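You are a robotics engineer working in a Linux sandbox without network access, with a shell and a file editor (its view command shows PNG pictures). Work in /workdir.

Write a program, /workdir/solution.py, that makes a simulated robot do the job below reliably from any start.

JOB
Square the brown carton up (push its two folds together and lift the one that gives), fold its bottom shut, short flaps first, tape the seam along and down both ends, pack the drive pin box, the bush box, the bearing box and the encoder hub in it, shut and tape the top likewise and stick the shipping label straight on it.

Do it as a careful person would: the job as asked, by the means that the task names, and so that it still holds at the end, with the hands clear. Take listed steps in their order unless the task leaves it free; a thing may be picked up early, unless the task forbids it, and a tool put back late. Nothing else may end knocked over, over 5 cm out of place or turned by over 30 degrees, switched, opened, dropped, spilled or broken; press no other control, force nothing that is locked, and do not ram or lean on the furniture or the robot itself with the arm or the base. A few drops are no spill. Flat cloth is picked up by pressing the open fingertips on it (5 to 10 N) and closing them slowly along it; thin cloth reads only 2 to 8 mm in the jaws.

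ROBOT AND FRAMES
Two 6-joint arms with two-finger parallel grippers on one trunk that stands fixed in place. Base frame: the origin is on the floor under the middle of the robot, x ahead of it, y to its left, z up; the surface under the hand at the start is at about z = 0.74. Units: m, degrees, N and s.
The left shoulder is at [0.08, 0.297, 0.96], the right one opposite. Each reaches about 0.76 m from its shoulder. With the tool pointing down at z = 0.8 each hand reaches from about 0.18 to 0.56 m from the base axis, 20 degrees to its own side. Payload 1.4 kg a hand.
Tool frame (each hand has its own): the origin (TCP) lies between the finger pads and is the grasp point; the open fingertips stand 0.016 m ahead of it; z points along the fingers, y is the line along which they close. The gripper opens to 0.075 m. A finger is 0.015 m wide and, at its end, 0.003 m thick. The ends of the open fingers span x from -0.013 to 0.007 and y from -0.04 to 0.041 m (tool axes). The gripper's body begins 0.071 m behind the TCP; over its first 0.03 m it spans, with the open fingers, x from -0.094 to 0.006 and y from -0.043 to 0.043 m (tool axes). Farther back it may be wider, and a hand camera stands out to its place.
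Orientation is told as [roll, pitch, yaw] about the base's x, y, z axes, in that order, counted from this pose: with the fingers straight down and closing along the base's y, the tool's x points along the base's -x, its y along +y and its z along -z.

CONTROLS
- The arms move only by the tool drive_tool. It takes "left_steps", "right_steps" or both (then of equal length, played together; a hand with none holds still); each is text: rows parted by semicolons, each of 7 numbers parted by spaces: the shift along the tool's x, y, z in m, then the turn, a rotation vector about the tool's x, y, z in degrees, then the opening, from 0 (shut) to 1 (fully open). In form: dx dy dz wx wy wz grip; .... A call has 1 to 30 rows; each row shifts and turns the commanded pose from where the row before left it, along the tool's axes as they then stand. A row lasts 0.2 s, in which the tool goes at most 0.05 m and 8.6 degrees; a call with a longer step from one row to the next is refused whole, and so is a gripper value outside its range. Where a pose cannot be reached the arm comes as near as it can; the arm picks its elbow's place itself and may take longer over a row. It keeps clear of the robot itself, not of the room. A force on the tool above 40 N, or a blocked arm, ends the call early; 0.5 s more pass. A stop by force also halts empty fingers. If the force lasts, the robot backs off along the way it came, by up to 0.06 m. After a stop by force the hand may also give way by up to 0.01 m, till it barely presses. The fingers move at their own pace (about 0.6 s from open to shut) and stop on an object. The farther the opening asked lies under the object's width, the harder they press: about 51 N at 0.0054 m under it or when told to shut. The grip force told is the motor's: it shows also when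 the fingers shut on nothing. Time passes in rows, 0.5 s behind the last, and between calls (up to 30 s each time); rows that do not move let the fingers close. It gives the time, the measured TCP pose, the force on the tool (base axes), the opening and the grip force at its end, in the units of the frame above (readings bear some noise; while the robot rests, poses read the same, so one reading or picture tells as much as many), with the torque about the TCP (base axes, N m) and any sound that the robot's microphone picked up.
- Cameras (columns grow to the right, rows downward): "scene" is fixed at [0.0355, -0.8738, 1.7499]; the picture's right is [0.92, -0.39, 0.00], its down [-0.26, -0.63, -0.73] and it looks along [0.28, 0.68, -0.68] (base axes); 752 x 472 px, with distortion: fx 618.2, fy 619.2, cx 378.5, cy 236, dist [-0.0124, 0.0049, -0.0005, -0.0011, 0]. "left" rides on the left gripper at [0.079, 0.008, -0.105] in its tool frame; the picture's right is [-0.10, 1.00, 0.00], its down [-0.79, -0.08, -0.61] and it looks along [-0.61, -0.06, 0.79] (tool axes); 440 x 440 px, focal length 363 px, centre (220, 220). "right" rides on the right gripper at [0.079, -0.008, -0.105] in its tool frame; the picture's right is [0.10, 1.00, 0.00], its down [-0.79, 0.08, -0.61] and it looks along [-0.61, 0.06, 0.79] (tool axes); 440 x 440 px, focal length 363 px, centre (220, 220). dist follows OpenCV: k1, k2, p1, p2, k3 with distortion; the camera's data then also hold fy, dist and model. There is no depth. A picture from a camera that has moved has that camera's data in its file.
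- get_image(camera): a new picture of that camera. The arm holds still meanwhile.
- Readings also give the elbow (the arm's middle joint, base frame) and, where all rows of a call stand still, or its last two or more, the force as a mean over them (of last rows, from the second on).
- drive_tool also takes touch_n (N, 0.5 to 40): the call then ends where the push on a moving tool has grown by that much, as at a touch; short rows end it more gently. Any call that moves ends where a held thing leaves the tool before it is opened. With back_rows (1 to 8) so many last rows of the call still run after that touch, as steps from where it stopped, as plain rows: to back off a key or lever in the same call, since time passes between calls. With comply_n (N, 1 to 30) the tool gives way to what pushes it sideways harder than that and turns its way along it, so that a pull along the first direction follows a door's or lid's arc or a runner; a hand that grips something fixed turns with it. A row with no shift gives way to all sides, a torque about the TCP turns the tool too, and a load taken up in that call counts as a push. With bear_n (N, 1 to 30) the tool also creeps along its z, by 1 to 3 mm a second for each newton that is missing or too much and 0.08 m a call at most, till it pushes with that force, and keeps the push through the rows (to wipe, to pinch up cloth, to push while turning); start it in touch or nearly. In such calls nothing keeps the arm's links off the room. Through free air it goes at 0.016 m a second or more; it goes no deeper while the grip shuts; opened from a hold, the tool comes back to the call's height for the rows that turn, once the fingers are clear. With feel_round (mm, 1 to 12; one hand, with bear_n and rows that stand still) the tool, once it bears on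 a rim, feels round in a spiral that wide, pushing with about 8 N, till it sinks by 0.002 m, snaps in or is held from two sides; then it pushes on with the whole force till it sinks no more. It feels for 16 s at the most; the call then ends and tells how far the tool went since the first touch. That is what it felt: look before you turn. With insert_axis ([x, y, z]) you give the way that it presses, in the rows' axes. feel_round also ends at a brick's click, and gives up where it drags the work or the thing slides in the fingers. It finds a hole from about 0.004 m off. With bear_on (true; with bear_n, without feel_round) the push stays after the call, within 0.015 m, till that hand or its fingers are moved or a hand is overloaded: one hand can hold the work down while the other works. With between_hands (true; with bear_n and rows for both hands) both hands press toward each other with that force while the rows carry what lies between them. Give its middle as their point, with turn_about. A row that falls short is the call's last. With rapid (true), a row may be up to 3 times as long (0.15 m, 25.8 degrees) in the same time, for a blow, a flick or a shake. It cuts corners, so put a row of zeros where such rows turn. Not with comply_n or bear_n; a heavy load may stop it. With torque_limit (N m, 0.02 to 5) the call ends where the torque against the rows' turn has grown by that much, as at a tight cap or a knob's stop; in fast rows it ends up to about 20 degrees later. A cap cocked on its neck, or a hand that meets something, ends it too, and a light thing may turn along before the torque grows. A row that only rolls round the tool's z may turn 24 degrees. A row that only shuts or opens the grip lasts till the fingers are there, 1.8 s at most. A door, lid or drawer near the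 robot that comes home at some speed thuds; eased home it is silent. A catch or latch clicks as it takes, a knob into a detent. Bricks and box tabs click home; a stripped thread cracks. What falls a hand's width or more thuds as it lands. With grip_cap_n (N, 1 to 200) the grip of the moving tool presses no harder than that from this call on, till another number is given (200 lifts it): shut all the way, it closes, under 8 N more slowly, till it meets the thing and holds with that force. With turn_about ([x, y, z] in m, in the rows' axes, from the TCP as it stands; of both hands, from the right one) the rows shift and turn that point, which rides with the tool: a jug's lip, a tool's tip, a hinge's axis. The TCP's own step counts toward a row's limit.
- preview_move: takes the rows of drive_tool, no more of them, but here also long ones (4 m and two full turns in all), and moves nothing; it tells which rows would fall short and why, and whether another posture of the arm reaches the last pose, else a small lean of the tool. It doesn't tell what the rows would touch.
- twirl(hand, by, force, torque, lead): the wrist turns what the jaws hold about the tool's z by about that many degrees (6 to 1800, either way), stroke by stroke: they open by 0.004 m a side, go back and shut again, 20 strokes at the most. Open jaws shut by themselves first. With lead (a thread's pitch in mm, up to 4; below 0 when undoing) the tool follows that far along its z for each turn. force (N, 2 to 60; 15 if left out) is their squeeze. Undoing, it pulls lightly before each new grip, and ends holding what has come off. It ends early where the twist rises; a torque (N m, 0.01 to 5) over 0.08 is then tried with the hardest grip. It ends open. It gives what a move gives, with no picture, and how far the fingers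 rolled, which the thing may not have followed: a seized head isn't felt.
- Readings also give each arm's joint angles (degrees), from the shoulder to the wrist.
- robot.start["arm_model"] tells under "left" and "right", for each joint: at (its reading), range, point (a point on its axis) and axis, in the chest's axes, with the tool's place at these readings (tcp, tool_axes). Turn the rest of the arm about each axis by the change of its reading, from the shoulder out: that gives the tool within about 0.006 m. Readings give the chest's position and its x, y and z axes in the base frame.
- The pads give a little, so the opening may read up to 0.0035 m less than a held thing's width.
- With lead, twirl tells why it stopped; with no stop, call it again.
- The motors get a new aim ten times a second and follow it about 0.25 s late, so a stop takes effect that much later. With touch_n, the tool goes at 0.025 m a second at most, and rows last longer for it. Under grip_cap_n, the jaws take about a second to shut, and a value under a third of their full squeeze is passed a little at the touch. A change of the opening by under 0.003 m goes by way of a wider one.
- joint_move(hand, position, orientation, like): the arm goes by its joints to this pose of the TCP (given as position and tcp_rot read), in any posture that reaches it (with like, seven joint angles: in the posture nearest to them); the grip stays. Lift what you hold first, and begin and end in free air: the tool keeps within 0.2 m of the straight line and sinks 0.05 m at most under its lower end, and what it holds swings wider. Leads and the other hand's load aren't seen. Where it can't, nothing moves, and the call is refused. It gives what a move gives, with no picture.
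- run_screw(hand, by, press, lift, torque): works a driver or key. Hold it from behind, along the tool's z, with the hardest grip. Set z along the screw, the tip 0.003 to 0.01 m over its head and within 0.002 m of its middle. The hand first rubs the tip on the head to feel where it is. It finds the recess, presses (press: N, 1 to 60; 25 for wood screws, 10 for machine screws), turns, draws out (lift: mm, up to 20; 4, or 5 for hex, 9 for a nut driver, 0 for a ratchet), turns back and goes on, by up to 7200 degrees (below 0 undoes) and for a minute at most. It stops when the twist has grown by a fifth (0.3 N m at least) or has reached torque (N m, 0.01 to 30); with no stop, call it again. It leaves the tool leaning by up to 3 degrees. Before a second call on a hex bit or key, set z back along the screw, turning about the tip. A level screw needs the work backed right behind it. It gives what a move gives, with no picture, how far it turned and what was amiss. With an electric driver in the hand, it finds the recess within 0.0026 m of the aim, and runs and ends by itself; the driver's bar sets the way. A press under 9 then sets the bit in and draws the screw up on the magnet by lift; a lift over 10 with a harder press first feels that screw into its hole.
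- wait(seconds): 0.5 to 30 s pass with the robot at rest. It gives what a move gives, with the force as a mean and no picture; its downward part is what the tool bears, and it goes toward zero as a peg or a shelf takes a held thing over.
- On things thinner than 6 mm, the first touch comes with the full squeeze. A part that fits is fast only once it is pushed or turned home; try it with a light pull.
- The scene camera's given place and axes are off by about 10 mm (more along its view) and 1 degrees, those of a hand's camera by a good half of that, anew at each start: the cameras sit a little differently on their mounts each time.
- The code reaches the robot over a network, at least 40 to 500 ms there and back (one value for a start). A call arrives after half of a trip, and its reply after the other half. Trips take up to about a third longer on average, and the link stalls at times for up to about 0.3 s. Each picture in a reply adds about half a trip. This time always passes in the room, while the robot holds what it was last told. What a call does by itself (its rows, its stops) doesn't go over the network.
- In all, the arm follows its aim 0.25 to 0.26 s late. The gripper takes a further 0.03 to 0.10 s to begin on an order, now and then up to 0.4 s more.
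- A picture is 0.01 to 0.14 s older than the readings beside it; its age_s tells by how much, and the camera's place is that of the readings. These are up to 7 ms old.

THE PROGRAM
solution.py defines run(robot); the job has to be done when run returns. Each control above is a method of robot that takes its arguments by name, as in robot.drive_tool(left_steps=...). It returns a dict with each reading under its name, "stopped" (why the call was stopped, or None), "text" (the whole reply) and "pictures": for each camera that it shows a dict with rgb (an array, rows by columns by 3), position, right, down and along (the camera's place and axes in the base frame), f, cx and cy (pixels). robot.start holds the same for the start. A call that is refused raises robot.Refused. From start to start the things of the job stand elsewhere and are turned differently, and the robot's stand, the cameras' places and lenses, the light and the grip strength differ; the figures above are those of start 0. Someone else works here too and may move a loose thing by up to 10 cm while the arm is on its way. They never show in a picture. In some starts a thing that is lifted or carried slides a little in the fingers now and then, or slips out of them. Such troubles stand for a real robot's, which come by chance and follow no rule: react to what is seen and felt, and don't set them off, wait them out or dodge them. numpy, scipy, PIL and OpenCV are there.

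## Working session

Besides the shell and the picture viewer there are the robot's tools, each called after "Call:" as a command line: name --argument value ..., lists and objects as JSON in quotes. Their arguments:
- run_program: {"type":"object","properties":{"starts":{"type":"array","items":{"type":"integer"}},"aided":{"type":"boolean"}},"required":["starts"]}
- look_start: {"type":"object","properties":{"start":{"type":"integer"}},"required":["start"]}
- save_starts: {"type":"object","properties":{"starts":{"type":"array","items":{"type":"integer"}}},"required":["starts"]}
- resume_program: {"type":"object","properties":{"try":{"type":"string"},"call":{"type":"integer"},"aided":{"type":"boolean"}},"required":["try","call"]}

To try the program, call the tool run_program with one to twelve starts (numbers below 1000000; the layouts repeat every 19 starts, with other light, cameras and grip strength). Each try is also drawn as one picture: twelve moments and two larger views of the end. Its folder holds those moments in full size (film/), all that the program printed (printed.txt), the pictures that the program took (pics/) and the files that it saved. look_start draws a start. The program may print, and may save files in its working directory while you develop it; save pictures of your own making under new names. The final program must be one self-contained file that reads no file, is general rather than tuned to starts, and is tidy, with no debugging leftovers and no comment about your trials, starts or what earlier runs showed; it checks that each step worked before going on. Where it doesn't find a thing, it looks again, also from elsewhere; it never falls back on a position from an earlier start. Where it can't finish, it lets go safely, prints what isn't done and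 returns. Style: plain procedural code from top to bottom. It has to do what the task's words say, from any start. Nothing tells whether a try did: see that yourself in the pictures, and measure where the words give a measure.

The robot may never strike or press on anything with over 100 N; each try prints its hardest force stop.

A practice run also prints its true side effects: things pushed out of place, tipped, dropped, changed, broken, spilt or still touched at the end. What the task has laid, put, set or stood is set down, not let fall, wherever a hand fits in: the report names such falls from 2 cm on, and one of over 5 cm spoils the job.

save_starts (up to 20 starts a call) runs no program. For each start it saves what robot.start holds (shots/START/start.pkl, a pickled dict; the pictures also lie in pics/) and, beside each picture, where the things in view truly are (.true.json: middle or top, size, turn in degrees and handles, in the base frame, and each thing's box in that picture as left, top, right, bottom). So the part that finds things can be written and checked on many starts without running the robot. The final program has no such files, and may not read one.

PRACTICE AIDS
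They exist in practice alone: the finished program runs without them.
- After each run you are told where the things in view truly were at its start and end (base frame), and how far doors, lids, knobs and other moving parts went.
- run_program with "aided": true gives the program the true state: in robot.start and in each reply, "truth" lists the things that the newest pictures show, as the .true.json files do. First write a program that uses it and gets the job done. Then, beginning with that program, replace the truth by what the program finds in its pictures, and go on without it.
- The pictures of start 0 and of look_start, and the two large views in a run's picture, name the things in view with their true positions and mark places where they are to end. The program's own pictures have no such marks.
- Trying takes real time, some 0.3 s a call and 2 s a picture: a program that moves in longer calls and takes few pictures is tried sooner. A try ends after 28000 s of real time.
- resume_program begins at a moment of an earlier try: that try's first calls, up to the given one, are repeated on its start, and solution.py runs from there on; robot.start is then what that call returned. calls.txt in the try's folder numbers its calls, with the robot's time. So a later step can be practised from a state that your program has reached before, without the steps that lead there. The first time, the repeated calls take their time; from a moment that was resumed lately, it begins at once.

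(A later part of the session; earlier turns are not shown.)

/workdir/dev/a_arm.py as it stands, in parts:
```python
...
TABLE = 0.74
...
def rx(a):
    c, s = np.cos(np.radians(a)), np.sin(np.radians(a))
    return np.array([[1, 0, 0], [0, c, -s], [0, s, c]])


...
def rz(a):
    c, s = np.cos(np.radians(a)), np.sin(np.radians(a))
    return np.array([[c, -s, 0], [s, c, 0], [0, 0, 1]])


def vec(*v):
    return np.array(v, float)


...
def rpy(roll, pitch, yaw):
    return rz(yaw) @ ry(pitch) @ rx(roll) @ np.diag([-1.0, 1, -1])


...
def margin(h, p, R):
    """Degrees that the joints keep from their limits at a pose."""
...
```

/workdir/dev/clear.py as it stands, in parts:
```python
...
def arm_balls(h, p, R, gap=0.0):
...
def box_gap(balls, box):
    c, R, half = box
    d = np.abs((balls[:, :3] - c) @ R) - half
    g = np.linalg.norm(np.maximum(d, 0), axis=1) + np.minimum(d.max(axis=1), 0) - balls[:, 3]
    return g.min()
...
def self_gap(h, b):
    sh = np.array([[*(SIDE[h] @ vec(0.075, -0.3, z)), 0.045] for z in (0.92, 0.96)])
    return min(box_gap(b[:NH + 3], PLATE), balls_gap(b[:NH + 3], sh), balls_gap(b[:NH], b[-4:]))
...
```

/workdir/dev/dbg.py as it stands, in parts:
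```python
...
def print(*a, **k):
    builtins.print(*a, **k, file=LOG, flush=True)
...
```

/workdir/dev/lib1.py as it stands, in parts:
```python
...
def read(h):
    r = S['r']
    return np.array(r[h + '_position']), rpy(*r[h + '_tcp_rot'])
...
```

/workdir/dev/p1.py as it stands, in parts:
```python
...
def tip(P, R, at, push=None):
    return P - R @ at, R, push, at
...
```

```bash
cd /workdir && cat dev/p3.py dev/f9.py
```

```text
DIP = 36
def across(C, a, dip=DIP):
    return C @ ry(a) @ frame(vec(0, -np.cos(np.radians(dip)), -np.sin(np.radians(dip))), y=X)
def clamp(h, c, yaw, a=0.0, off=0.0, force=0):
    C = rz(yaw); out = OUT[h] * C[:, 1]
    if h == 'left':
        return tip(c + (0.124 + off) * out, across(C, a), vec(-0.01, 0, 0.016), -force * out)
    return tip(c + (0.124 + off) * out, lean(C, h, 40, -50), EDGE[h], -force * out)
def tip_over(c0, yaw0, c1, yaw1, sign=1):
    swing_to({h: clamp(h, c0 + 0.03 * Z, yaw0, -50 * sign, 0.06)[:2] for h in HANDS}, {'left': 1, 'right': 0})
    both(lambda h: [clamp(h, c0, yaw0, -50 * sign, 0.025)])
    both(lambda h: [clamp(h, c0, yaw0, -50 * sign, 0, 8)], step=0.01); ang('clamped'); show('')
    high = lambda t: vec(*(c0 + (c1 - c0) * t)[:2], TABLE + 0.175)
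    both(lambda h: [clamp(h, high(t), yaw0 + (yaw1 - yaw0) * t, (90 * t - 50) * sign, 0, 8) for t in np.linspace(0, 1, 10)], step=0.02, swing=5); scene('turned')
    both(lambda h: [clamp(h, c1 - 0.002 * Z, yaw1, 40 * sign, 0, 8)], step=0.01)
    both(lambda h: [clamp(h, c1, yaw1, 40 * sign, 0.03)], step=0.012)
PAR = dict(sl=(-10, -10), sr=(-42, -22), r0=(30, 22))
def short_flaps(c, yaw, top):
    C = rz(yaw)
    def at(h, a, r=0.062, off=0.0, force=0, g=0.075):
        out = OUT[h] * C[:, 1]; s, k = np.sin(np.radians(a)), np.cos(np.radians(a)); normal = k * out + s * Z
        P = vec(c[0], c[1], top - 0.004) - 0.012 * C[:, 0] + 0.12 * out + r * (k * Z - s * out) + (0.004 + off) * normal
        return tip(P, lean(C, h, np.interp(a, (0, 90), (PAR['r0'][h == 'right'], 20)), np.interp(a, (0, 90), PAR['s' + h[0]])), vec(-0.002, -OUT[h] * (g / 2 + 0.003 * (a < 100)), 0.016), -force * normal)
    def back(off, force=0):
        return tip(vec(c[0], c[1], top - 0.018) - 0.012 * C[:, 0] - (0.124 + off) * C[:, 1], lean(C, 'right', 25, -35), vec(-0.002, 0.0405, 0.016), force * C[:, 1])
    go(at('left', -20, off=0.01), back(0.025), {h: 1 for h in HANDS})
    drive({'left': [at('left', a, force=min(6, a / 4)) for a in (0, 10, 20)], 'right': [back(0, min(6, a / 4)) for a in (0, 10, 20)]}, step=0.012)
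    for h in HANDS:
        angles = np.linspace(0 if h == 'right' else 30, 120, 10); paths = {h: [at(h, a, force=min(6, a / 4)) for a in angles] + [at(h, 135, 0.055, force=6)]}
        if h == 'left': paths['right'] = [back(0, 6 * max(0, np.cos(np.radians(a)))) for a in angles] + [back(0.002)]
        else: drive({h: [back(0.02), at(h, -20, off=0.01)]}, step=0.025)
        drive(paths, step=0.012); scene('135')
        for a, g in ((150, 0.045), (160, 0.032), (165, 0.023)):
            drive({h: [at(h, a, 0.05, g=g, force=2)]}, {h: g / 0.075}, step=0.006, hold=1)
        scene('pinch'); show('')
    both(lambda h: [at(h, 135, 0.05)], grips={h: 1 for h in HANDS}, step=0.008)
    both(lambda h: [at(h, 100), at(h, 60), at(h, 0, 0.075, 0.02)], step=0.025); ang()
def long_flaps(c, yaw, top):
    C = rz(yaw); n, d = C[:, 0], C[:, 1]; o = vec(c[0], c[1], top)
    def at(h, a, off=0.0, force=0):
        out = OUT[h] * n; s, k = np.sin(np.radians(a)), np.cos(np.radians(a)); normal = k * out + s * Z
        P = o - 0.002 * Z + (0.055 if h == 'left' else 0.025) * d + 0.085 * out + np.interp(a, (45, 90), (0.068, 0.062)) * (k * Z - s * out) + (0.004 + off) * normal
        if h == 'left':
            return tip(P, across(C, 20, 45), vec(0.004, -0.0405, 0.016), -force * normal)
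        return tip(P, lean(C, h, 25, -35), vec(-0.008, 0, 0.016), -force * normal)
    shifted = lambda w, v: (w[0] + v, w[1])
    def back(off, force=0):
        return tip(o - 0.022 * Z + 0.055 * d - (0.089 + off) * n, C @ rx(12) @ rpy(0, -55, 0), vec(-0.01, 0, 0.016), force * n)
    go(shifted(at('left', 0, 0.03), 0.11 * d), shifted(back(0.04), 0.05 * Z - 0.24 * d), grips={'left': 1, 'right': 1}); go(at('left', 0, 0.025), back(0.03)); scene()
    angles = np.linspace(0, 90, 10); need = lambda a: min(8, a / 2.5)
    drive({'left': [at('left', a, 0, need(a) + (a > 85) * 8) for a in angles], 'right': [back(0, need(a) * np.cos(np.radians(a))) for a in angles]}, step=0.012); scene('far'); show('')
    go(right=back(0.02)); go(right=at('right', 0, 0.025), grips={'right': 0}, step=0.025)
    w = at('left', 90, 0, 16)
    drive({'right': [at('right', a, 0, need(a) + (a > 85) * 4) for a in angles], 'left': [(w[0], w[1], w[2] - need(a) * np.cos(np.radians(a)) * n, w[3]) for a in angles]}, step=0.012); scene('near'); show('')
    def straddle(u, z, force=0):
        return tip(o + 0.055 * d + u * n + z * Z, across(C, 0, 45), vec(0.004, 0, 0.016), -force * Z)
    go(left=straddle(0.06, 0.01, 4), step=0.008, swing=4)
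    go(left=straddle(0.03, 0.008, 4), step=0.01); scene()
    go(left=straddle(0, 0.008, 2), grips={'left': 0.6}, step=0.01)
    go(left=straddle(0, 0.002, 16), step=0.006)
    drive({'right': [at('right', 90, 0.03), shifted(at('right', 90, 0.07), -0.08 * d)]}); scene('held')
def take_gun():
    b = gun_grasp(20, -0.055); b = (b[0], b[1] @ rz(180)); S['b'] = b
    p, R = gun_tool(S['gun'], b); swing_to({'right': (p + 0.17 * Z, R)}); pick('right', p, R); hold_gun(b)
    go(right=(p + 0.04 * Z, R), step=0.015); go(right=(p + 0.17 * Z, R))
def tape(c, yaw, top):
    C = rz(yaw); n, d = C[:, 0], C[:, 1]; o = vec(c[0], c[1], top); b = S['b']; at = b[1].T @ (ROLLER - b[0])
    def Wp(s, z, e, along=0.0, down=0.0):
        return (*gun_tool(gun_pose(o + s * d + z * Z, d, e), b), along * d - down * Z, at)
    def roller(): return (point('right', at) - o) @ C
    def say(tag):
        print(tag, 't%.0f' % S['reply']['time_s'], 'roller', (roller() * 1000).round(), 'gap', gap('right'))
    def roll(ws, step=0.008): drive({'right': [Wp(*w) for w in ws]}, step=step, swing=3)
    swing_to({'right': Wp(-0.2, -0.02, 86)[:2]}); go(right=Wp(-0.155, -0.06, 86), step=0.02); say('near')
    roll([(-0.136, -0.06, 86, 6)], 0.006); say('press')
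    roll([(-0.136, -0.012, 86, 6), (-0.136, 0.0, 86, 4)]); say('up')
    roll([(-0.133, 0.010, 86, 2), (-0.122, 0.015, 86, 0.5, 1)], 0.005); say('corner')
    roll([(-0.116, 0.014, 85, 0, 5), (-0.105, 0.014, 84, 0, 7)], 0.005); say('on')
    roll([(-0.04, 0.014, 78, 0, 8)], 0.01); say('top'); scene()
    p, R = S['goal']['left']; Rh = C @ frame(rz(-130) @ vec(np.cos(0.5), 0, -np.sin(0.5)), x=-Z) @ rz(-55); P = o + 0.065 * n + 0.085 * d; k = vec(0.003, 0, 0.016)
    go(left=(p + 0.025 * Z, R), step=0.015); go(left=tip(P + 0.03 * Z, Rh, k), grips={'left': 0}); go(left=tip(P + 0.003 * Z, Rh, k, -12 * Z), step=0.01); scene('hold'); show('', ['left'])
    roll([(s, 0.014, np.interp(s, (-0.04, 0.1), (78, 42)), 0, 7) for s in np.linspace(-0.02, 0.1, 7)], 0.01); say('far')
    far_end(Wp, roller, roll, say)
def far_end(Wp, roller, roll, say):
    roll([(0.116, 0.014, 41, 0, 4), (0.124, 0.013, 40, 0, 2)]); say('edge'); s = 0.132
    for _ in range(6):
        roll([(s, 0.009, 40, 0, 0.8)], 0.004); say('over')
        if roller()[2] < 0.006: break
        s += 0.004
    s += 0.004
    roll([(s + 0.002, -0.002, 39), (s + 0.002, -0.014, 38)], 0.005); say('below')
    roll([(s, -0.016, 38, -2)], 0.006); say('touch'); s = roller()[1]
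    roll([(s, -0.016, 38, -5)], 0.006); say('press')
    roll([(s, -0.06, 38, -5)], 0.006); say('down')
    roll([(s + 0.005, -0.06, 40), (s + 0.03, -0.05, 55)], 0.01); roll([(s + 0.055, 0.045, 75)], 0.015); say('away')
    p, R = S['goal']['left']; go(left=(p + 0.03 * Z, R), step=0.015); swing_to({'left': HOME['left']}, {'left': 1})
    roll([(0, 0.06, 86), (-0.2, 0.04, 86)], 0.04)
HOME = {'left': (vec(0.3, 0.3, 0.98), rpy(0, -10, 0)), 'right': (vec(0.3, -0.5, 0.98), rpy(0, -10, -20))}
def put_gun(g):
    p, R = gun_tool(g, S['b']); swing_to({'right': (p + 0.17 * Z, R)}); go(right=(p + 0.03 * Z, R)); go(right=(p + 0.004 * Z, R), step=0.01)
    S['load']['right'] = (0, Z); go(right=(p, R)); grip('right', 1); go(right=(p + 0.15 * Z, R)); S['gun'] = g
SIZES = {'drive pin box': (0.075, 0.042, 0.03), 'bush box': (0.075, 0.05, 0.03), 'bearing box': (0.052, 0.052, 0.02), 'encoder hub': (0.054, 0.054, 0.026)}
PLACES = {'drive pin box': (-0.032, 0), 'bush box': (0.030, 0), 'bearing box': (0.030, 0.03), 'encoder hub': (-0.032, 0.03)}
def part_tool(name, xy, yaw, z=TABLE):
    R = rpy(0, 0, yaw); return vec(xy[0], xy[1], z + (0.028 if name == 'encoder hub' else 0.021)) + 0.004 * R[:, 0], R
def plan_grasp(h, name, xy, yaw, obstacles):
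    best = (-1, None)
    for a in np.arange(0, 360, {'bearing box': 90, 'encoder hub': 15}.get(name, 180)):
        p, R = part_tool(name, xy, yaw + a); m = min(margin(h, p, R), margin(h, p + 0.1 * Z, R))
        if m > 0:
            B = arm_balls(h, p, R, 0.075); score = min(m / 15, self_gap(h, B) / 0.02, *[box_gap(B, o) / 0.01 for o in obstacles]) ; score = min(score, 1) + m / 1000
            if score > best[0]: best = (score, yaw + a)
    return best
def carry_up(h, name, p, R, z):
    swing_to({h: (p + 0.1 * Z, R)}, {h: 1.0}); go(**{h: (p + 0.03 * Z, R)}); go(**{h: (p, R)}, step=0.01); grip(h, 0); print('grasp', name, h, gap(h))
    S['load'][h] = (1.5, 0 * Z); go(**{h: (p + 0.03 * Z, R)}, step=0.015)
def release(h, p, R):
    go(**{h: (p + 0.012 * Z, R)}, step=0.03); go(**{h: (p + 0.002 * Z, R)}, step=0.005); S['load'][h] = (0, Z)
    grip(h, min(1, (gap(h) + 0.009) / 0.075)); go(**{h: (p + 0.04 * Z, R)}, step=0.015)
def pack(name, c, yaw, left):
    C = rz(yaw); scene(); t = TR[name]; xy, a = vec(*t['centre'][:2]), t['yaw']
    obstacles = [(vec(c[0], c[1], TABLE + 0.094), C, vec(0.089, 0.124, 0.094))] + [(np.array(TR[n]['centre']), rz(TR[n]['yaw']), np.array(TR[n]['size']) / 2) for n in left + ['label feeder', 'shipping label'] if n != name and n in TR]
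    score, g = plan_grasp('right', name, xy, a, obstacles); print(name, xy, a, score, g)
    if score < 0.6:
        score, g = plan_grasp('left', name, xy, a, obstacles); p, R = part_tool(name, xy, g)
        spots = [(min(plan_grasp('right', name, (x, y), b, obstacles)[0], margin('left', *part_tool(name, (x, y), b)) / 15, min(box_gap(arm_balls('left', *part_tool(name, (x, y), b), 0.075), o) for o in obstacles) / 0.012, min(box_gap(np.array([[x, y, TABLE + 0.015, 0.047]]), o) for o in obstacles) / 0.012), x, y, b) for x in (0.25, 0.28, 0.31, 0.34) for y in (0.0, 0.03, 0.06) for b in (-60, -30, 0, 30)]
        score, x, y, a = max(spots); xy = vec(x, y); print('relay', score, xy, a)
        swing_to({'right': HOME['right']}); carry_up('left', name, p, R, 0); go(left=(p + 0.06 * Z, R))
        p, R = part_tool(name, xy, a); swing_to({'left': (p + 0.06 * Z, R)}); release('left', p, R); go(left=(p + 0.1 * Z, R)); swing_to({'left': HOME['left']})
        TR[name] = dict(TR[name], centre=[x, y, t['centre'][2]], yaw=a); scene(); t = TR[name]; xy, a = vec(*t['centre'][:2]), t['yaw']
        score, g = plan_grasp('right', name, xy, a, obstacles)
    p, R = part_tool(name, xy, g); u, z = PLACES[name]
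    q, Q = part_tool(name, c[:2] + u * C[:2, 0], yaw - 90, TABLE + 0.006 + z); high = lambda p, R: (vec(p[0], p[1], 0.975), R)
    over = (vec(*(0.7 * p + 0.3 * q)[:2], 0.975), R)
    swing_to({'right': over}); carry_up('right', name, p, R, 0); go(right=(p + 0.1 * Z, R)); drive({'right': [between((p + 0.1 * Z, R), high(p, R), 0.7), over]}); swing_to({'right': high(q, Q)})
    release('right', q, Q); go(right=high(q, Q)); scene(); print(name, (np.array(TR[name]['centre']) - vec(c[0], c[1], TABLE)) @ C, TR[name]['yaw'], TR[name]['tilt']); TR.pop(name) if 'runs_dry' in os.getcwd() else snap('right')
def run(robot):
    ck = dev_begin(robot); top = TABLE + 0.188; S['obst'] = {}; dry = 'runs_dry' in os.getcwd()
    spot, Y1 = vec(0.39, -0.19, 0), 31
    get = (lambda: (spot, Y1)) if dry else true_pose
    flat = lambda c, z: vec(c[0], c[1], TABLE + z)
    if ck == 'short':
        c, yaw = get(); print(c, yaw); long_flaps(c, yaw, top); take_gun(); ck = 'gun'; checkpoint('gun')
    if ck == 'gun':
        c, yaw = get(); print(c, yaw); tape(c, yaw, top); put_gun(S['gun']); swing_to({'right': HOME['right']}); ck = 'taped'; checkpoint(ck)
    if ck == 'taped':
        c, yaw = get(); print(c, yaw); swing_to({'left': view_pose('left', vec(0.25, 0.12, 1.0), vec(0.33, -0.1, 0.88))}); snap('left'); swing_to({'left': HOME['left']})
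        tip_over(flat(c, 0.123), yaw, flat(spot, 0.089), Y1); scene()
        tip_over(flat(spot, 0.089), Y1, flat(spot, 0.068), Y1); scene()
        both(lambda h: [clamp(h, flat(spot, 0.2), Y1, 20, 0.05)]); swing_to(HOME); ck = 'upright'; checkpoint(ck)
    if ck == 'upright':
        c, yaw = get(); print(c, yaw); left = list(SIZES)
        for name in list(left):
            pack(name, c, yaw, left); left.remove(name)
        swing_to(HOME); ck = 'packed'; checkpoint(ck)
```

```bash
cd /workdir && cat dev/dbg.py dev/clear.py dev/gun.py dev/p1.py; cat mk.sh D L M
```

```text
import builtins, pickle, threading, os, time
np.set_printoptions(precision=3, suppress=True, linewidth=160)
LOG = open('log.txt', 'w')
def print(*a, **k):
    builtins.print(*a, **k, file=LOG, flush=True)
TR = {}
def tr(r=None):
    T = {t['name'].replace('brown carton ', ''): t for t in (r or S['reply']).get('truth') or []}
    if 'runs_dry' in os.getcwd() and TR: return TR
    TR.update(T); return T
def ang(tag='', r=None):
    T = tr(r)
    f = lambda n: '%.0f' % (T[n]['now'] + 0.0) if n in T else '?'
    s = 'wall %s bot[lrfb] %s top %s' % (f('left wall') if 'left wall' in T else f('right wall'), ','.join(f(w + ' bottom flap') for w in ('left', 'right', 'front', 'back')), ','.join(f(w + ' top flap') for w in ('left', 'right', 'front', 'back')))
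    c = T.get('brown carton')
    print('   ', tag, s, '' if c is None else (c['centre'], c['yaw'], c['tilt']))
def snap(cam):
    r = S['robot'].get_image(camera=cam); tr(r); S['img'] = r
    return r['pictures'][cam]
def scene(tag=''):
    snap('scene'); ang(tag, S['img'])
def show(tag, hands=HANDS):
    r = S['reply']
    for h in hands:
        p, R = pose(h); c = S['goal'][h]
        print(tag, 't%.0f' % r['time_s'], h[0], p.round(3), 'e', np.round((p - c[0]) * 1000).astype(int), np.round(turn_of(R @ c[1].T)).astype(int), 'F', np.round(r[h + '_ft_force']).astype(int), 'g%.3f' % gap(h), np.round(joints(h)).astype(int))
_drive = drive
def drive(paths, *a, **k):
    for h, ps in paths.items():
        m = [margin(h, *p[:2]) for p in ps]
        if min(m) < 3: print('MARGIN', h, ps[int(np.argmin(m))][0], ik(h, *ps[int(np.argmin(m))][:2]))
    if 'runs_dry' in os.getcwd(): check_clear(paths, a[0] if a else k.get('grips'))
    ok = _drive(paths, *a, **k)
    ex = [l for l in S['reply']['text'].split('\n') if not l.startswith(('stops so far', 'left_', 'right_', 'chest', 'time_s', 'left joints', 'right joints'))]
    if ex: print('  >> call', S['robot'].n, ' | '.join(ex).replace('out of reach, approached as far as the arm can', 'OOR'))
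    return ok
WATCH = 900
def _dog():
    t0 = time.time()
    while time.time() - t0 < WATCH:
        threading.Event().wait(2)
    print('WATCHDOG'); os._exit(3)
threading.Thread(target=_dog, daemon=True).start()
import glob
class Counter:
    def __init__(s, robot, n=0): s.r = robot; s.n = n; s.start = robot.start; s.Refused = robot.Refused
    def __getattr__(s, k):
        f = getattr(s.r, k)
        def g(*a, **kw):
            s.n += 1; return f(*a, **kw)
        return g
def checkpoint(name):
    pause(0.5)
    d = {k: v for k, v in S.items() if k not in ('robot', 'reply', 'img')}
    pickle.dump(dict(S=d, TR=TR, n=S['robot'].n, t=S['reply']['time_s'], p=S['reply']['right_position'], name=name), open('ck_%s.pkl' % name, 'wb')); print('CHECKPOINT', name, 'call', S['robot'].n, 't', S['reply']['time_s'])
def dev_begin(robot):
    begin(Counter(robot)); tr()
    if robot.start['time_s'] > 0.01:
        best = None
        for f in glob.glob('../*/ck_*.pkl'):
            d = pickle.load(open(f, 'rb')); e = abs(d['t'] - robot.start['time_s']) + 100 * norm(np.subtract(d['p'], robot.start['right_position']))
            if best is None or (round(e, 2), -os.path.getmtime(f)) < best[0]: best = ((round(e, 2), -os.path.getmtime(f)), d, f)
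        d = best[1]; S.update(d['S']); TR.update(d['TR']); S['robot'].n = d['n']; print('RESUME', best[2], best[0][0], robot.start['time_s']); return d['name']
def hand_balls(gap):
    b = []
    for s in (-1, 1):
        for z, t in ((0.015, 0.003), (0.0, 0.006), (-0.015, 0.009), (-0.03, 0.016), (-0.045, 0.023), (-0.06, 0.03), (-0.075, 0.03)):
            b += [(0.005, s * gap / 2, z, 0.001), (0.005, s * (gap / 2 + t), z, 0.001)]
        for x, z, t in ((-0.01, 0.015, 0.003), (-0.021, 0.003, 0.005), (-0.032, -0.01, 0.007), (-0.044, -0.023, 0.01), (-0.055, -0.035, 0.013), (-0.078, -0.052, 0.018), (-0.1, -0.062, 0.022), (-0.05, -0.065, 0.03)):
            b += [(x, s * gap / 2, z, 0.001), (x, s * (gap / 2 + t), z, 0.001)]
    b += [(x, y, -0.083, 0.013) for x in (-0.088, -0.065, -0.04, -0.01) for y in (-0.033, 0, 0.033)]
    b += [(-0.044, 0, z, 0.031) for z in (-0.11, -0.13, -0.15, -0.17, -0.185)]
    b += [(x, 0, -0.125, 0.009) for x in (0.0, 0.02, 0.04, 0.06)] + [(0.086, 0, -0.118, 0.02)]
    return np.array(b)
def arm_balls(h, p, R, gap=0.0):
    q = ik(h, p, R)
    if q is None: return None
    b = hand_balls(gap); b[:, :3] = b[:, :3] @ R.T + p
    _, _, (p1, p2, p3, p4, p5, _), ax = chain(q); up4 = -ax[4]; up3 = rz(q[0]) @ ry(q[1] + q[2] - 90)[:, 2]
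    c = [(*(p5 + 0.065 * up4), 0.04), (*((p4 + p5) / 2 + 0.04 * up4), 0.035), (*p4, 0.038), (*p3, 0.05)]
    c += [(*(p4 + t * (p3 + 0.06 * up3 - p4)), 0.035) for t in np.linspace(0.15, 1, 6)]
    c += [(*(p2 + t * (p3 - p2)), 0.04) for t in np.linspace(0.2, 0.8, 4)]
    c = np.array(c); c[:, :3] = ((c[:, :3] - ROOT) @ FOOT[h][1].T + ROOT + FOOT[h][0]) @ SIDE[h]
    if h == 'right' and S['load'][h][0] > 3 and 'b' in S:
        G = R @ S['b'][1].T; o = p - G @ S['b'][0]
        g = np.array([(x, -0.019, 0, 0.018) for x in (-0.14, -0.11, -0.08, -0.04)] + [(0.035 + 0.03 * np.cos(a), 0.008 + 0.03 * np.sin(a), 0, 0.03) for a in np.arange(6) * 1.047] + [(0.09, -0.025, z, 0.012) for z in (-0.02, 0.02)] + [(0.138, -0.046, z, 0.012) for z in (-0.02, 0.02)])
        g[:, :3] = g[:, :3] @ G.T + o
        return np.vstack([b, c[:4], g, c[4:]])
    return np.vstack([b, c])
NH = len(hand_balls(0))
def box_gap(balls, box):
    c, R, half = box
    d = np.abs((balls[:, :3] - c) @ R) - half
    g = np.linalg.norm(np.maximum(d, 0), axis=1) + np.minimum(d.max(axis=1), 0) - balls[:, 3]
    return g.min()
def balls_gap(a, b):
    return (np.linalg.norm(a[:, None, :3] - b[None, :, :3], axis=2) - a[:, None, 3] - b[None, :, 3]).min()
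PLATE = (vec(0.0, 0.0, 0.87), np.eye(3), vec(0.125, 0.40, 0.027))
def self_gap(h, b):
    sh = np.array([[*(SIDE[h] @ vec(0.075, -0.3, z)), 0.045] for z in (0.92, 0.96)])
    return min(box_gap(b[:NH + 3], PLATE), balls_gap(b[:NH + 3], sh), balls_gap(b[:NH], b[-4:]))
def room():
    o = dict(S.get('obst', {}))
    for n, t in TR.items():
        if n in ('drive pin box', 'bush box', 'bearing box', 'encoder hub', 'label feeder', 'shipping label') and 'size' in t:
            o[n] = (np.array(t['centre']), rz(t['yaw']), np.array(t['size']) / 2)
    t = TR.get('red tape gun')
    if t and S['load']['right'][0] < 3:
        o['roll'] = (t['centre'] + rz(t['yaw']) @ vec(0.035, 0.008, 0), rz(t['yaw']), vec(0.048, 0.048, 0.026))
    return o
def check_clear(paths, grips):
    worst = {}
    for k in range(len(list(paths.values())[0])):
        B = {}
        for h in HANDS:
            w = paths[h][k] if h in paths else S['goal'][h]
            B[h] = arm_balls(h, w[0], w[1], 0.075 * (grips or {}).get(h, S['grip'][h]))
        if any(b is None for b in B.values()): continue
        g = {'arms': balls_gap(B['left'], B['right']) - 0.012}
        for h in paths:
            g[h + ' self'] = self_gap(h, B[h]) - 0.005
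            g[h + ' table'] = (B[h][:, 2] - B[h][:, 3]).min() - TABLE + 0.003
            for n, box in room().items(): g[h + ' ' + n] = box_gap(B[h], box) - 0.003
        for n, v in g.items():
            if v < worst.get(n, (0,))[0]: worst[n] = (v, k)
    if worst: print('HIT call', S['robot'].n + 1, {n: int(v[0] * 1000) for n, v in worst.items()})
ROLLER = np.array([0.141, -0.050, 0.0])
def gun_grasp(beta, xg=-0.065, zg=-0.006):
    return np.array([xg, -0.019, zg]), frame([np.sin(np.radians(beta)), 0, -np.cos(np.radians(beta))], x=[-1, 0, -0.001])
def gun_pose(P, d, e):
    c, s = np.cos(np.radians(e)), np.sin(np.radians(e)); Z = np.array([0, 0, 1.0])
    x, y = -c * d - s * Z, c * Z - s * d; G = np.column_stack([x, y, np.cross(x, y)])
    return np.array(P) - G @ ROLLER, G
def gun_tool(g, grasp):
    return g[0] + g[1] @ grasp[0], g[1] @ grasp[1]
L, W, H, FLAP = 0.24, 0.17, 0.101, 0.086
def tip(P, R, at, push=None):
    return P - R @ at, R, push, at
def pick(h, p, R):
    swing_to({h: (p + 0.09 * Z, R)}, {h: 1.0}); drive({h: [(p + 0.02 * Z, R)]}); drive({h: [(p, R)]}, step=0.01); grip(h, 0)
def hold_gun(grasp):
    S['load']['right'] = (3.9, grasp[1].T @ (vec(0.02, 0, 0) - grasp[0]))
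def park_gun():
    g0 = (vec(0.394, -0.513, 0.769), rz(5)); a = gun_grasp(0, -0.06)
    p, R = gun_tool(g0, a); pick('right', p, R); hold_gun(a)
    go(right=(p + 0.04 * Z, R), step=0.015)
    g1 = (vec(0.35, -0.62, 0.769), rz(30))
    p, R = gun_tool(g1, a); go(right=(p + 0.04 * Z, R)); go(right=(p + 0.004 * Z, R), step=0.01); S['load']['right'] = (0, Z); go(right=(p, R)); grip('right', 1)
    go(right=(p + 0.1 * Z, R)); S['gun'] = g1; TR['red tape gun'] = dict(centre=g1[0], yaw=30)
MOUNT = {'left': (vec(0.079, 0.008, -0.105), frame(vec(-0.61, -0.06, 0.79), x=vec(-0.10, 1, 0))), 'right': (vec(0.079, -0.008, -0.105), frame(vec(-0.61, 0.06, 0.79), x=vec(0.10, 1, 0)))}
def view_pose(h, eye, target, spins=range(-180, 180, 15)):
    m, M = MOUNT[h]; best = []
    for spin in spins:
        R = frame(np.subtract(target, eye), x=Y + 0.001 * X) @ rz(spin) @ M.T; p = eye - R @ m
        best.append((margin(h, p, R), spin, p, R))
    return max(best, key=lambda b: b[:2])[2:]
#!/bin/bash
cd /workdir; cat "$@" > solution.py; python3 -c "import ast;ast.parse(open('solution.py').read())"
#!/bin/bash
cd /workdir; OMP_NUM_THREADS=1 timeout 300 python3 dry.py "$@"
#!/bin/bash
cd /workdir; R=$(ls -d runs/*/ | tail -1); cut -c1-${1:-230} $R/log.txt; tail -5 $R/printed.txt
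#!/bin/bash
# M cols scale sed-range [glob] : montage of last run's pics (scene cropped)
cd /workdir; R=${RUN:-$(ls -d runs/*/ | tail -1)}; python3 - "$1" "$2" $(ls $R/pics/*${4:-}.png | grep -v 000_ | sed -n "$3") <<'P'
import sys,os,cv2,numpy as np
cols=int(sys.argv[1]); sc=float(sys.argv[2]); ims=[]
crop=[int(v) for v in os.environ.get('CROP','170,30,610,470').split(',')]
for f in sys.argv[3:]:
    im=cv2.imread(f)
    if 'scene' in f: im=im[crop[1]:crop[3],crop[0]:crop[2]]
    im=cv2.resize(im,(int(440*sc),int(440*sc)),interpolation=cv2.INTER_CUBIC if sc*440>im.shape[0] else cv2.INTER_AREA); cv2.putText(im,os.path.basename(f)[:5],(2,14),0,0.5,(0,255,255)); ims.append(im)
while len(ims)%cols: ims.append(ims[0]*0)
cv2.imwrite('v/a.png',np.vstack([np.hstack(ims[i:i+cols]) for i in range(0,len(ims),cols)]))
P
```

```bash
cd /workdir && cat dev/p2.py | head -60; cat dev/f8.py dry.py
```

```text
OUT = {'left': 1, 'right': -1}
EDGE = {h: vec(-0.002, -0.003 * OUT[h], 0.016) for h in HANDS}
def both(f, **k):
    return drive({h: f(h) for h in HANDS}, **k)
def lean(C, h, roll, pitch=0):
    return C @ rpy(-OUT[h] * roll, pitch, 0)
def span():
    return norm(point('left', EDGE['left']) - point('right', EDGE['right']))
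def square(c, yaw):
    C = rz(yaw); n, e = C[:, 0], -C[:, 1]
    o = vec(c[0], c[1], TABLE) - 0.01 * n
    A, B = o - 0.12 * e, o + 0.29 * e
    le = lambda P, r, F=None: tip(P, lean(C, 'left', r), EDGE['left'], F)
    ri = lambda P, r, F=None, pitch=0: tip(P, lean(C, 'right', r, pitch), EDGE['right'], F)
    swing_to({'left': le(A - 0.01 * e + 0.1 * Z, 5)[:2], 'right': ri(B + 0.055 * e + 0.1 * Z, 12)[:2]}, {'left': 0, 'right': 0})
    go(le(A - 0.01 * e + 0.012 * Z, 5), ri(B + 0.055 * e + 0.014 * Z, 12), step=0.025)
    drive({'left': [le(A - 0.01 * e + 0.001 * Z, 5), le(A + 0.035 * e + 0.001 * Z, 12)], 'right': [ri(B + 0.055 * e + 0.005 * Z, 12)] * 2}, step=0.01)
    A, B = A + 0.035 * e, B + 0.035 * e
    go(le(A, 12, -4 * Z + 23 * e), ri(B + 0.005 * Z, 12, -23 * e), step=0.007); d0 = span()
    go(right=ri(B - 0.003 * e + 0.035 * Z, 12, -23 * e), step=0.005); ang('pop')
    def corners(th, al):
        a = 0.242 * (-e * np.cos(np.radians(al)) + Z * np.sin(np.radians(al))); b = 0.172 * (e * np.cos(np.radians(th - al)) + Z * np.sin(np.radians(th - al)))
        return a, b
    K = A + 0.24 * e + 0.004 * Z
    a, b = corners(14, 0); go(le(A, 12, -3 * Z + 7 * e), ri(K + b - 0.003 * Z, 14, -7 * e), step=0.012)
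    a, b = corners(40, 0); go(le(A, 14, -2 * Z + 5 * e), ri(K + b - 0.004 * Z, 25, -5 * unit(b - a)), step=0.015); ang('%.3f %.3f' % (d0, span()))
    mid = A + 0.19 * e
    paths = {h: [] for h in HANDS}
    for th, al, r in [(55, 6, 22), (70, 15, 35), (90, 25, 45), (105, 32, 45), (120, 38, 45), (135, 43, 45), (140, 44, 45)]:
        a, b = corners(th, al); K = mid - (a + b) @ e / 2 * e + 0.004 * Z; d = unit(b - a)
        paths['left'].append(le(K + a - 0.003 * Z, r, 4 * d)); paths['right'].append(ri(K + b - 0.004 * Z, 35, -4 * d))
    drive(paths, step=0.015, hold=3); ang('%.3f' % span())
    paths = {h: [] for h in HANDS}
    for th, al in [(130, 35), (115, 22), (100, 10), (92, 0)]:
        a, b = corners(th, al); K = mid - (a + b) @ e / 2 * e + 0.004 * Z; d = unit(b - a)
        paths['left'].append(le(K + a - 0.001 * Z, 40, 2 * d)); paths['right'].append(ri(K + b - 0.004 * Z, 35, -2 * d))
    drive(paths, step=0.02)
    go(le(K + a - 0.025 * e + 0.005 * Z, 35), ri(K + b + 0.06 * e - 0.01 * Z, 38, None, -15), step=0.012)
    go(le(K + a - 0.04 * e + 0.03 * Z, 40), ri(K + b + 0.09 * e - 0.04 * Z, 40, None, -35))
    return K - 0.112 * e + 0.085 * Z + 0.01 * n
def tip_over(c0, yaw0, c1, yaw1):
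    def at(h, c, yaw, pitch, off=0.0, force=0):
        C = rz(yaw); out = OUT[h] * C[:, 1]
        return tip(c + (0.123 + off) * out, lean(C, h, 30, pitch + {'left': -70, 'right': -80}[h]), EDGE[h], -force * out)
    swing_to({h: at(h, c0 + 0.06 * Z, yaw0, 20, 0.045)[:2] for h in HANDS}, {h: 0 for h in HANDS})
    both(lambda h: [at(h, c0, yaw0, 0, 0.025)])
    both(lambda h: [at(h, c0, yaw0, 0, 0, 8)], step=0.01); ang('clamped %.3f' % span())
    high = lambda t: vec(*(c0 + (c1 - c0) * t)[:2], TABLE + 0.175)
    both(lambda h: [at(h, high(t), yaw0 + (yaw1 - yaw0) * t, 90 * t, 0, 8) for t in np.linspace(0, 1, 10)], step=0.02, swing=5); ang('turned %.3f' % span())
    both(lambda h: [at(h, c1 - 0.003 * Z, yaw1, 90, 0, 8)], step=0.01)
    both(lambda h: [at(h, c1, yaw1, 90, 0.03)], step=0.012)
def short_flaps(c, yaw, top):
    C = rz(yaw)
    def at(h, a, r=0.062, off=0.0, force=0, g=0.075):
        out = OUT[h] * C[:, 1]; s, k = np.sin(np.radians(a)), np.cos(np.radians(a)); normal = k * out + s * Z
        P = vec(c[0], c[1], top - 0.004) - 0.02 * C[:, 0] + 0.12 * out + r * (k * Z - s * out) + (0.004 + off) * normal
        return tip(P, lean(C, h, np.interp(a, (0, 90), (25, 20)), np.interp(a, (0, 90), (-25, -5))), vec(-0.002, -OUT[h] * (g / 2 + 0.003 * (a < 100)), 0.016), -force * normal)
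    both(lambda h: [at(h, -20, off=0.01)], grips={h: 1 for h in HANDS})
    for a0 in (0, 30, 60, 90):
        both(lambda h: [at(h, a, force=min(6, a / 10)) for a in np.linspace(a0, a0 + 30, 4)], step=0.012); ang('a%d' % (a0 + 30))
def run(robot):
    ck = dev_begin(robot); top = TABLE + 0.188; S['obst'] = {}; dry = 'runs_dry' in os.getcwd()
    spot, Y1 = vec(0.39, -0.19, 0), 31
    get = (lambda: (spot, Y1)) if dry else true_pose
    if ck == 'parked':
        t = TR['brown carton']; c = square(t['centre'], t['yaw'] + 90); yaw = t['yaw'] + 90
        if not dry: c, yaw = true_pose()
        print(c, yaw); tip_over(vec(c[0], c[1], TABLE + 0.089), yaw, spot + (TABLE + 0.137) * Z, Y1); checkpoint('tipped'); ck = 'tipped'
    if ck == 'tipped':
        c, yaw = get(); print(c, yaw); short_flaps(c, yaw, top); checkpoint('short'); ck = 'short'
    if ck == 'short':
        c, yaw = get(); print(c, yaw); long_flaps(c, yaw, top); checkpoint('long')
        if TR['front bottom flap']['now'] < 70 and not dry: return
        take_gun(); ck = 'gun'; checkpoint('gun')
    c, yaw = get(); print(c, yaw); tape(c, yaw, top)
# dry run of solution.py on an ideal fake robot: python3 dry.py START [ckfile]
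import sys,os,pickle,json,glob,runpy,numpy as np,traceback
from scipy.spatial.transform import Rotation as Ro
n=int(sys.argv[1]); st=pickle.load(open(f'/workdir/shots/{n%19}/start.pkl','rb'))
T={}
for f in glob.glob(f'/workdir/shots/{n%19}/pics/*.true.json'):
    for t in json.load(open(f))['things']: T[t['name']]=t
T.setdefault('red tape gun',dict(name='red tape gun',centre=[.394,-.513,.769],yaw=5.0,tilt=0))
st['truth']=list(T.values())
os.makedirs('/workdir/runs_dry/x',exist_ok=True); os.chdir('/workdir/runs_dry/x')
g=runpy.run_path('/workdir/solution.py'); G=g['run'].__globals__
class R:
    class Refused(Exception): pass
    def __init__(s):
        s.start=st; s.t=0; s.P={h:(np.array(st[h+'_position']),g['rpy'](*st[h+'_tcp_rot'])) for h in('left','right')}; s.g={'left':1,'right':1}
    def rep(s):
        r=dict(st,time_s=s.t,stopped=None,text='')
        for h,(p,Q) in s.P.items():
            r[h+'_position']=list(p); r[h+'_tcp_rot']=list(Ro.from_matrix(Q@np.diag([-1,1,-1.])).as_euler('xyz',degrees=True)); r[h+'_finger_gap']=max(.075*s.g[h],float(os.environ.get('GAP',0)))
            q=g['solve'](*g['mirror'](h,p,Q))
            if q is not None: r[h+'_joint angles']=[q[0],q[1],0,*q[2:]]
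        return r
    def drive_tool(s,left_steps=None,right_steps=None,**k):
        for h,t in(('left',left_steps),('right',right_steps)):
            if not t: continue
            rows=[np.array(r.split(),float) for r in t.split(';')]; assert len(rows)<=30
            for r in rows:
                assert np.linalg.norm(r[:3])<=.05 and np.linalg.norm(r[3:6])<=8.6 and 0<=r[6]<=1,r
                p,Q=s.P[h]; s.P[h]=(p+Q@r[:3],Q@g['turn'](r[3:6])); s.g[h]=r[6]
        s.t+=.2*len(rows)+.8; return s.rep()
    def joint_move(s,**k): return s.rep()
    def wait(s,seconds): s.t+=seconds; return s.rep()
    def get_image(s,camera): s.t+=.4; return s.rep()
r=R()
if len(sys.argv)>2:
    d=pickle.load(open(os.path.join('/workdir',sys.argv[2]),'rb'))
    def db(robot):
        G['begin'](G['Counter'](robot)); G['tr'](); G['S'].update(d['S']); G['TR'].update(d['TR']); r.P=dict(d['S']['sent']); r.g=dict(d['S']['grip']); st['truth']=list(G['TR'].values()); G['S']['reply']=r.rep(); return d['name']
    G['dev_begin']=db
try: g['run'](r); print('dry ok t=%.0f'%r.t)
except Exception: traceback.print_exc(limit=-4)
print(''.join(l[:200] for l in open('log.txt') if 'MARGIN' in l or 'HIT' in l or 'skip' in l)[:2500])
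```

View /workdir/start0/pics/000_scene.png

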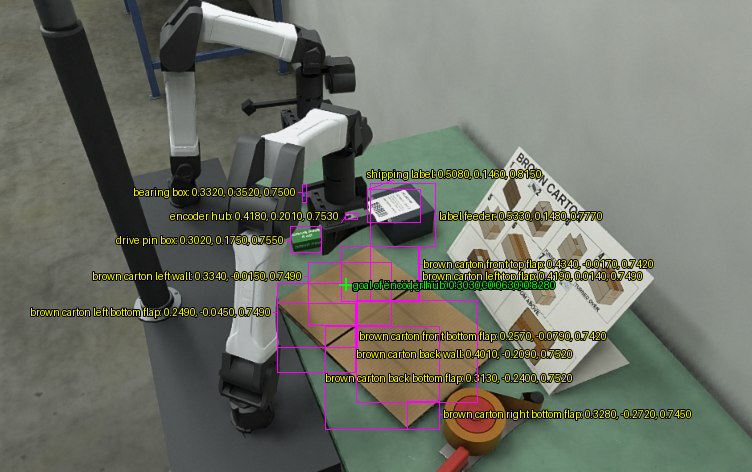

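```bash
cd /workdir && cat dev/off.py dev/scan.py; sed -n '/^def true_pose/,/^def /p' dev/p2.py
cat > /tmp/s.py <<'E'
exec(open('/workdir/dev/off.py').read())
c=vec(.39,-.19,0); C=rz(31); n,d=C[:,0],C[:,1]
for top in (TABLE+.188,TABLE+.101):
  o=vec(c[0],c[1],top); flap=(o-0.087*n+0.043*Z,C,vec(.002,.12,.043))
  for s in (0.0,.03,.055):
    for roll in (12,25,35,45):
      out=[]
      for pitch in (-48,-55):
        r=[]
        for off in (0,.03):
          w=tip(o-(0.012+.039*np.sin(np.radians(roll)))*Z+s*d-(0.089+off)*n, C@rx(roll)@rpy(0,pitch,0), vec(-.01,0,.016))
          B=arm_balls('right',w[0],w[1],.075)
          r.append((int(margin('right',*w[:2])),)+((int(1000*self_gap('right',B)),int(1000*box_gap(B,flap))) if B is not None else ()))
        out.append(r)
      print(round(top,2),s,roll,out)
E
OMP_NUM_THREADS=1 timeout 100 python3 /tmp/s.py
```

```text
import numpy as np, os, itertools
exec(open('/workdir/dev/a_arm.py').read()); TR={}
exec(open('/workdir/dev/clear.py').read()); exec(open('/workdir/dev/gun.py').read())
S['load']={h:(0,Z) for h in HANDS}
L, W, H, FLAP = 0.24, 0.17, 0.101, 0.086
np.set_printoptions(precision=3, suppress=True, linewidth=170)
exec(open('/workdir/dev/off.py').read())
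for f in ('p1','p2','p3'): exec(open('/workdir/dev/%s.py'%f).read())
REC={}
def note(k,v): REC[k]=min(REC.get(k,999),v)
def drive(paths,grips=None,**k):
    S['grip'].update(grips or {})
    for i in range(len(list(paths.values())[0])):
        B={}
        for h in paths:
            S['goal'][h]=paths[h][i][:2]; m=margin(h,*paths[h][i][:2])
            q=ik(h,*paths[h][i][:2])
            if m<REC.get(h[0],999): REC['_'+h[0]]='-' if q is None else int(np.argmin(np.minimum(q-ZERO[h]-LIMITS[:,0],LIMITS[:,1]-q+ZERO[h])))+1
            note(h[0],m)
        for h in HANDS:
            if h in S['goal']: B[h]=arm_balls(h,*S['goal'][h],.075*S['grip'][h])
        for h in paths:
            if B[h] is not None: note('self',1000*self_gap(h,B[h]))
        if len(B)==2 and all(b is not None for b in B.values()): note('arms',1000*balls_gap(B['left'],B['right']))
    return True
def swing_to(aims,grips=None): return drive({h:[w] for h,w in aims.items()},grips)
def nop(*a,**k): pass
ang=show=scene=snap=pause=checkpoint=grip=nop
span=lambda:0
def test(f,*a):
    REC.clear(); S['goal']={}; S['grip']={'left':0,'right':0}; f(*a)
    return 'l%3.0f(%s) r%3.0f(%s) s%3.0f a%3.0f'%(REC.get('l',0),REC.get('_l'),REC.get('r',0),REC.get('_r'),REC.get('self',0),REC.get('arms',0))
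def true_pose():
    scene(); t = TR['brown carton']; T = tr(S['img'])
    for a, b in (('left wall', 'right wall'), ('brown carton', 'back wall')):
        if a in T and b in T: return (np.array(T[a]['centre']) + T[b]['centre']) / 2, wrap(t['yaw'], 180) % 180 - 90
    yaw = wrap(t['yaw'], 180) % 180 - 90; k = [n for n in ('right wall', 'left wall') if n in T][0]
    return np.array(T[k]['centre']) + (0.122 if k == 'right wall' else -0.122) * rz(yaw)[:, 1], yaw
def sideways(C, tilt, dip=50):Traceback (most recent call last):
  File "/tmp/s.py", line 11, in <module>
    w=tip(o-(0.012+.039*np.sin(np.radians(roll)))*Z+s*d-(0.089+off)*n, C@rx(roll)@rpy(0,pitch,0), vec(-.01,0,.016))
      ^^^
NameError: name 'tip' is not defined. Did you mean: 'top'?
```

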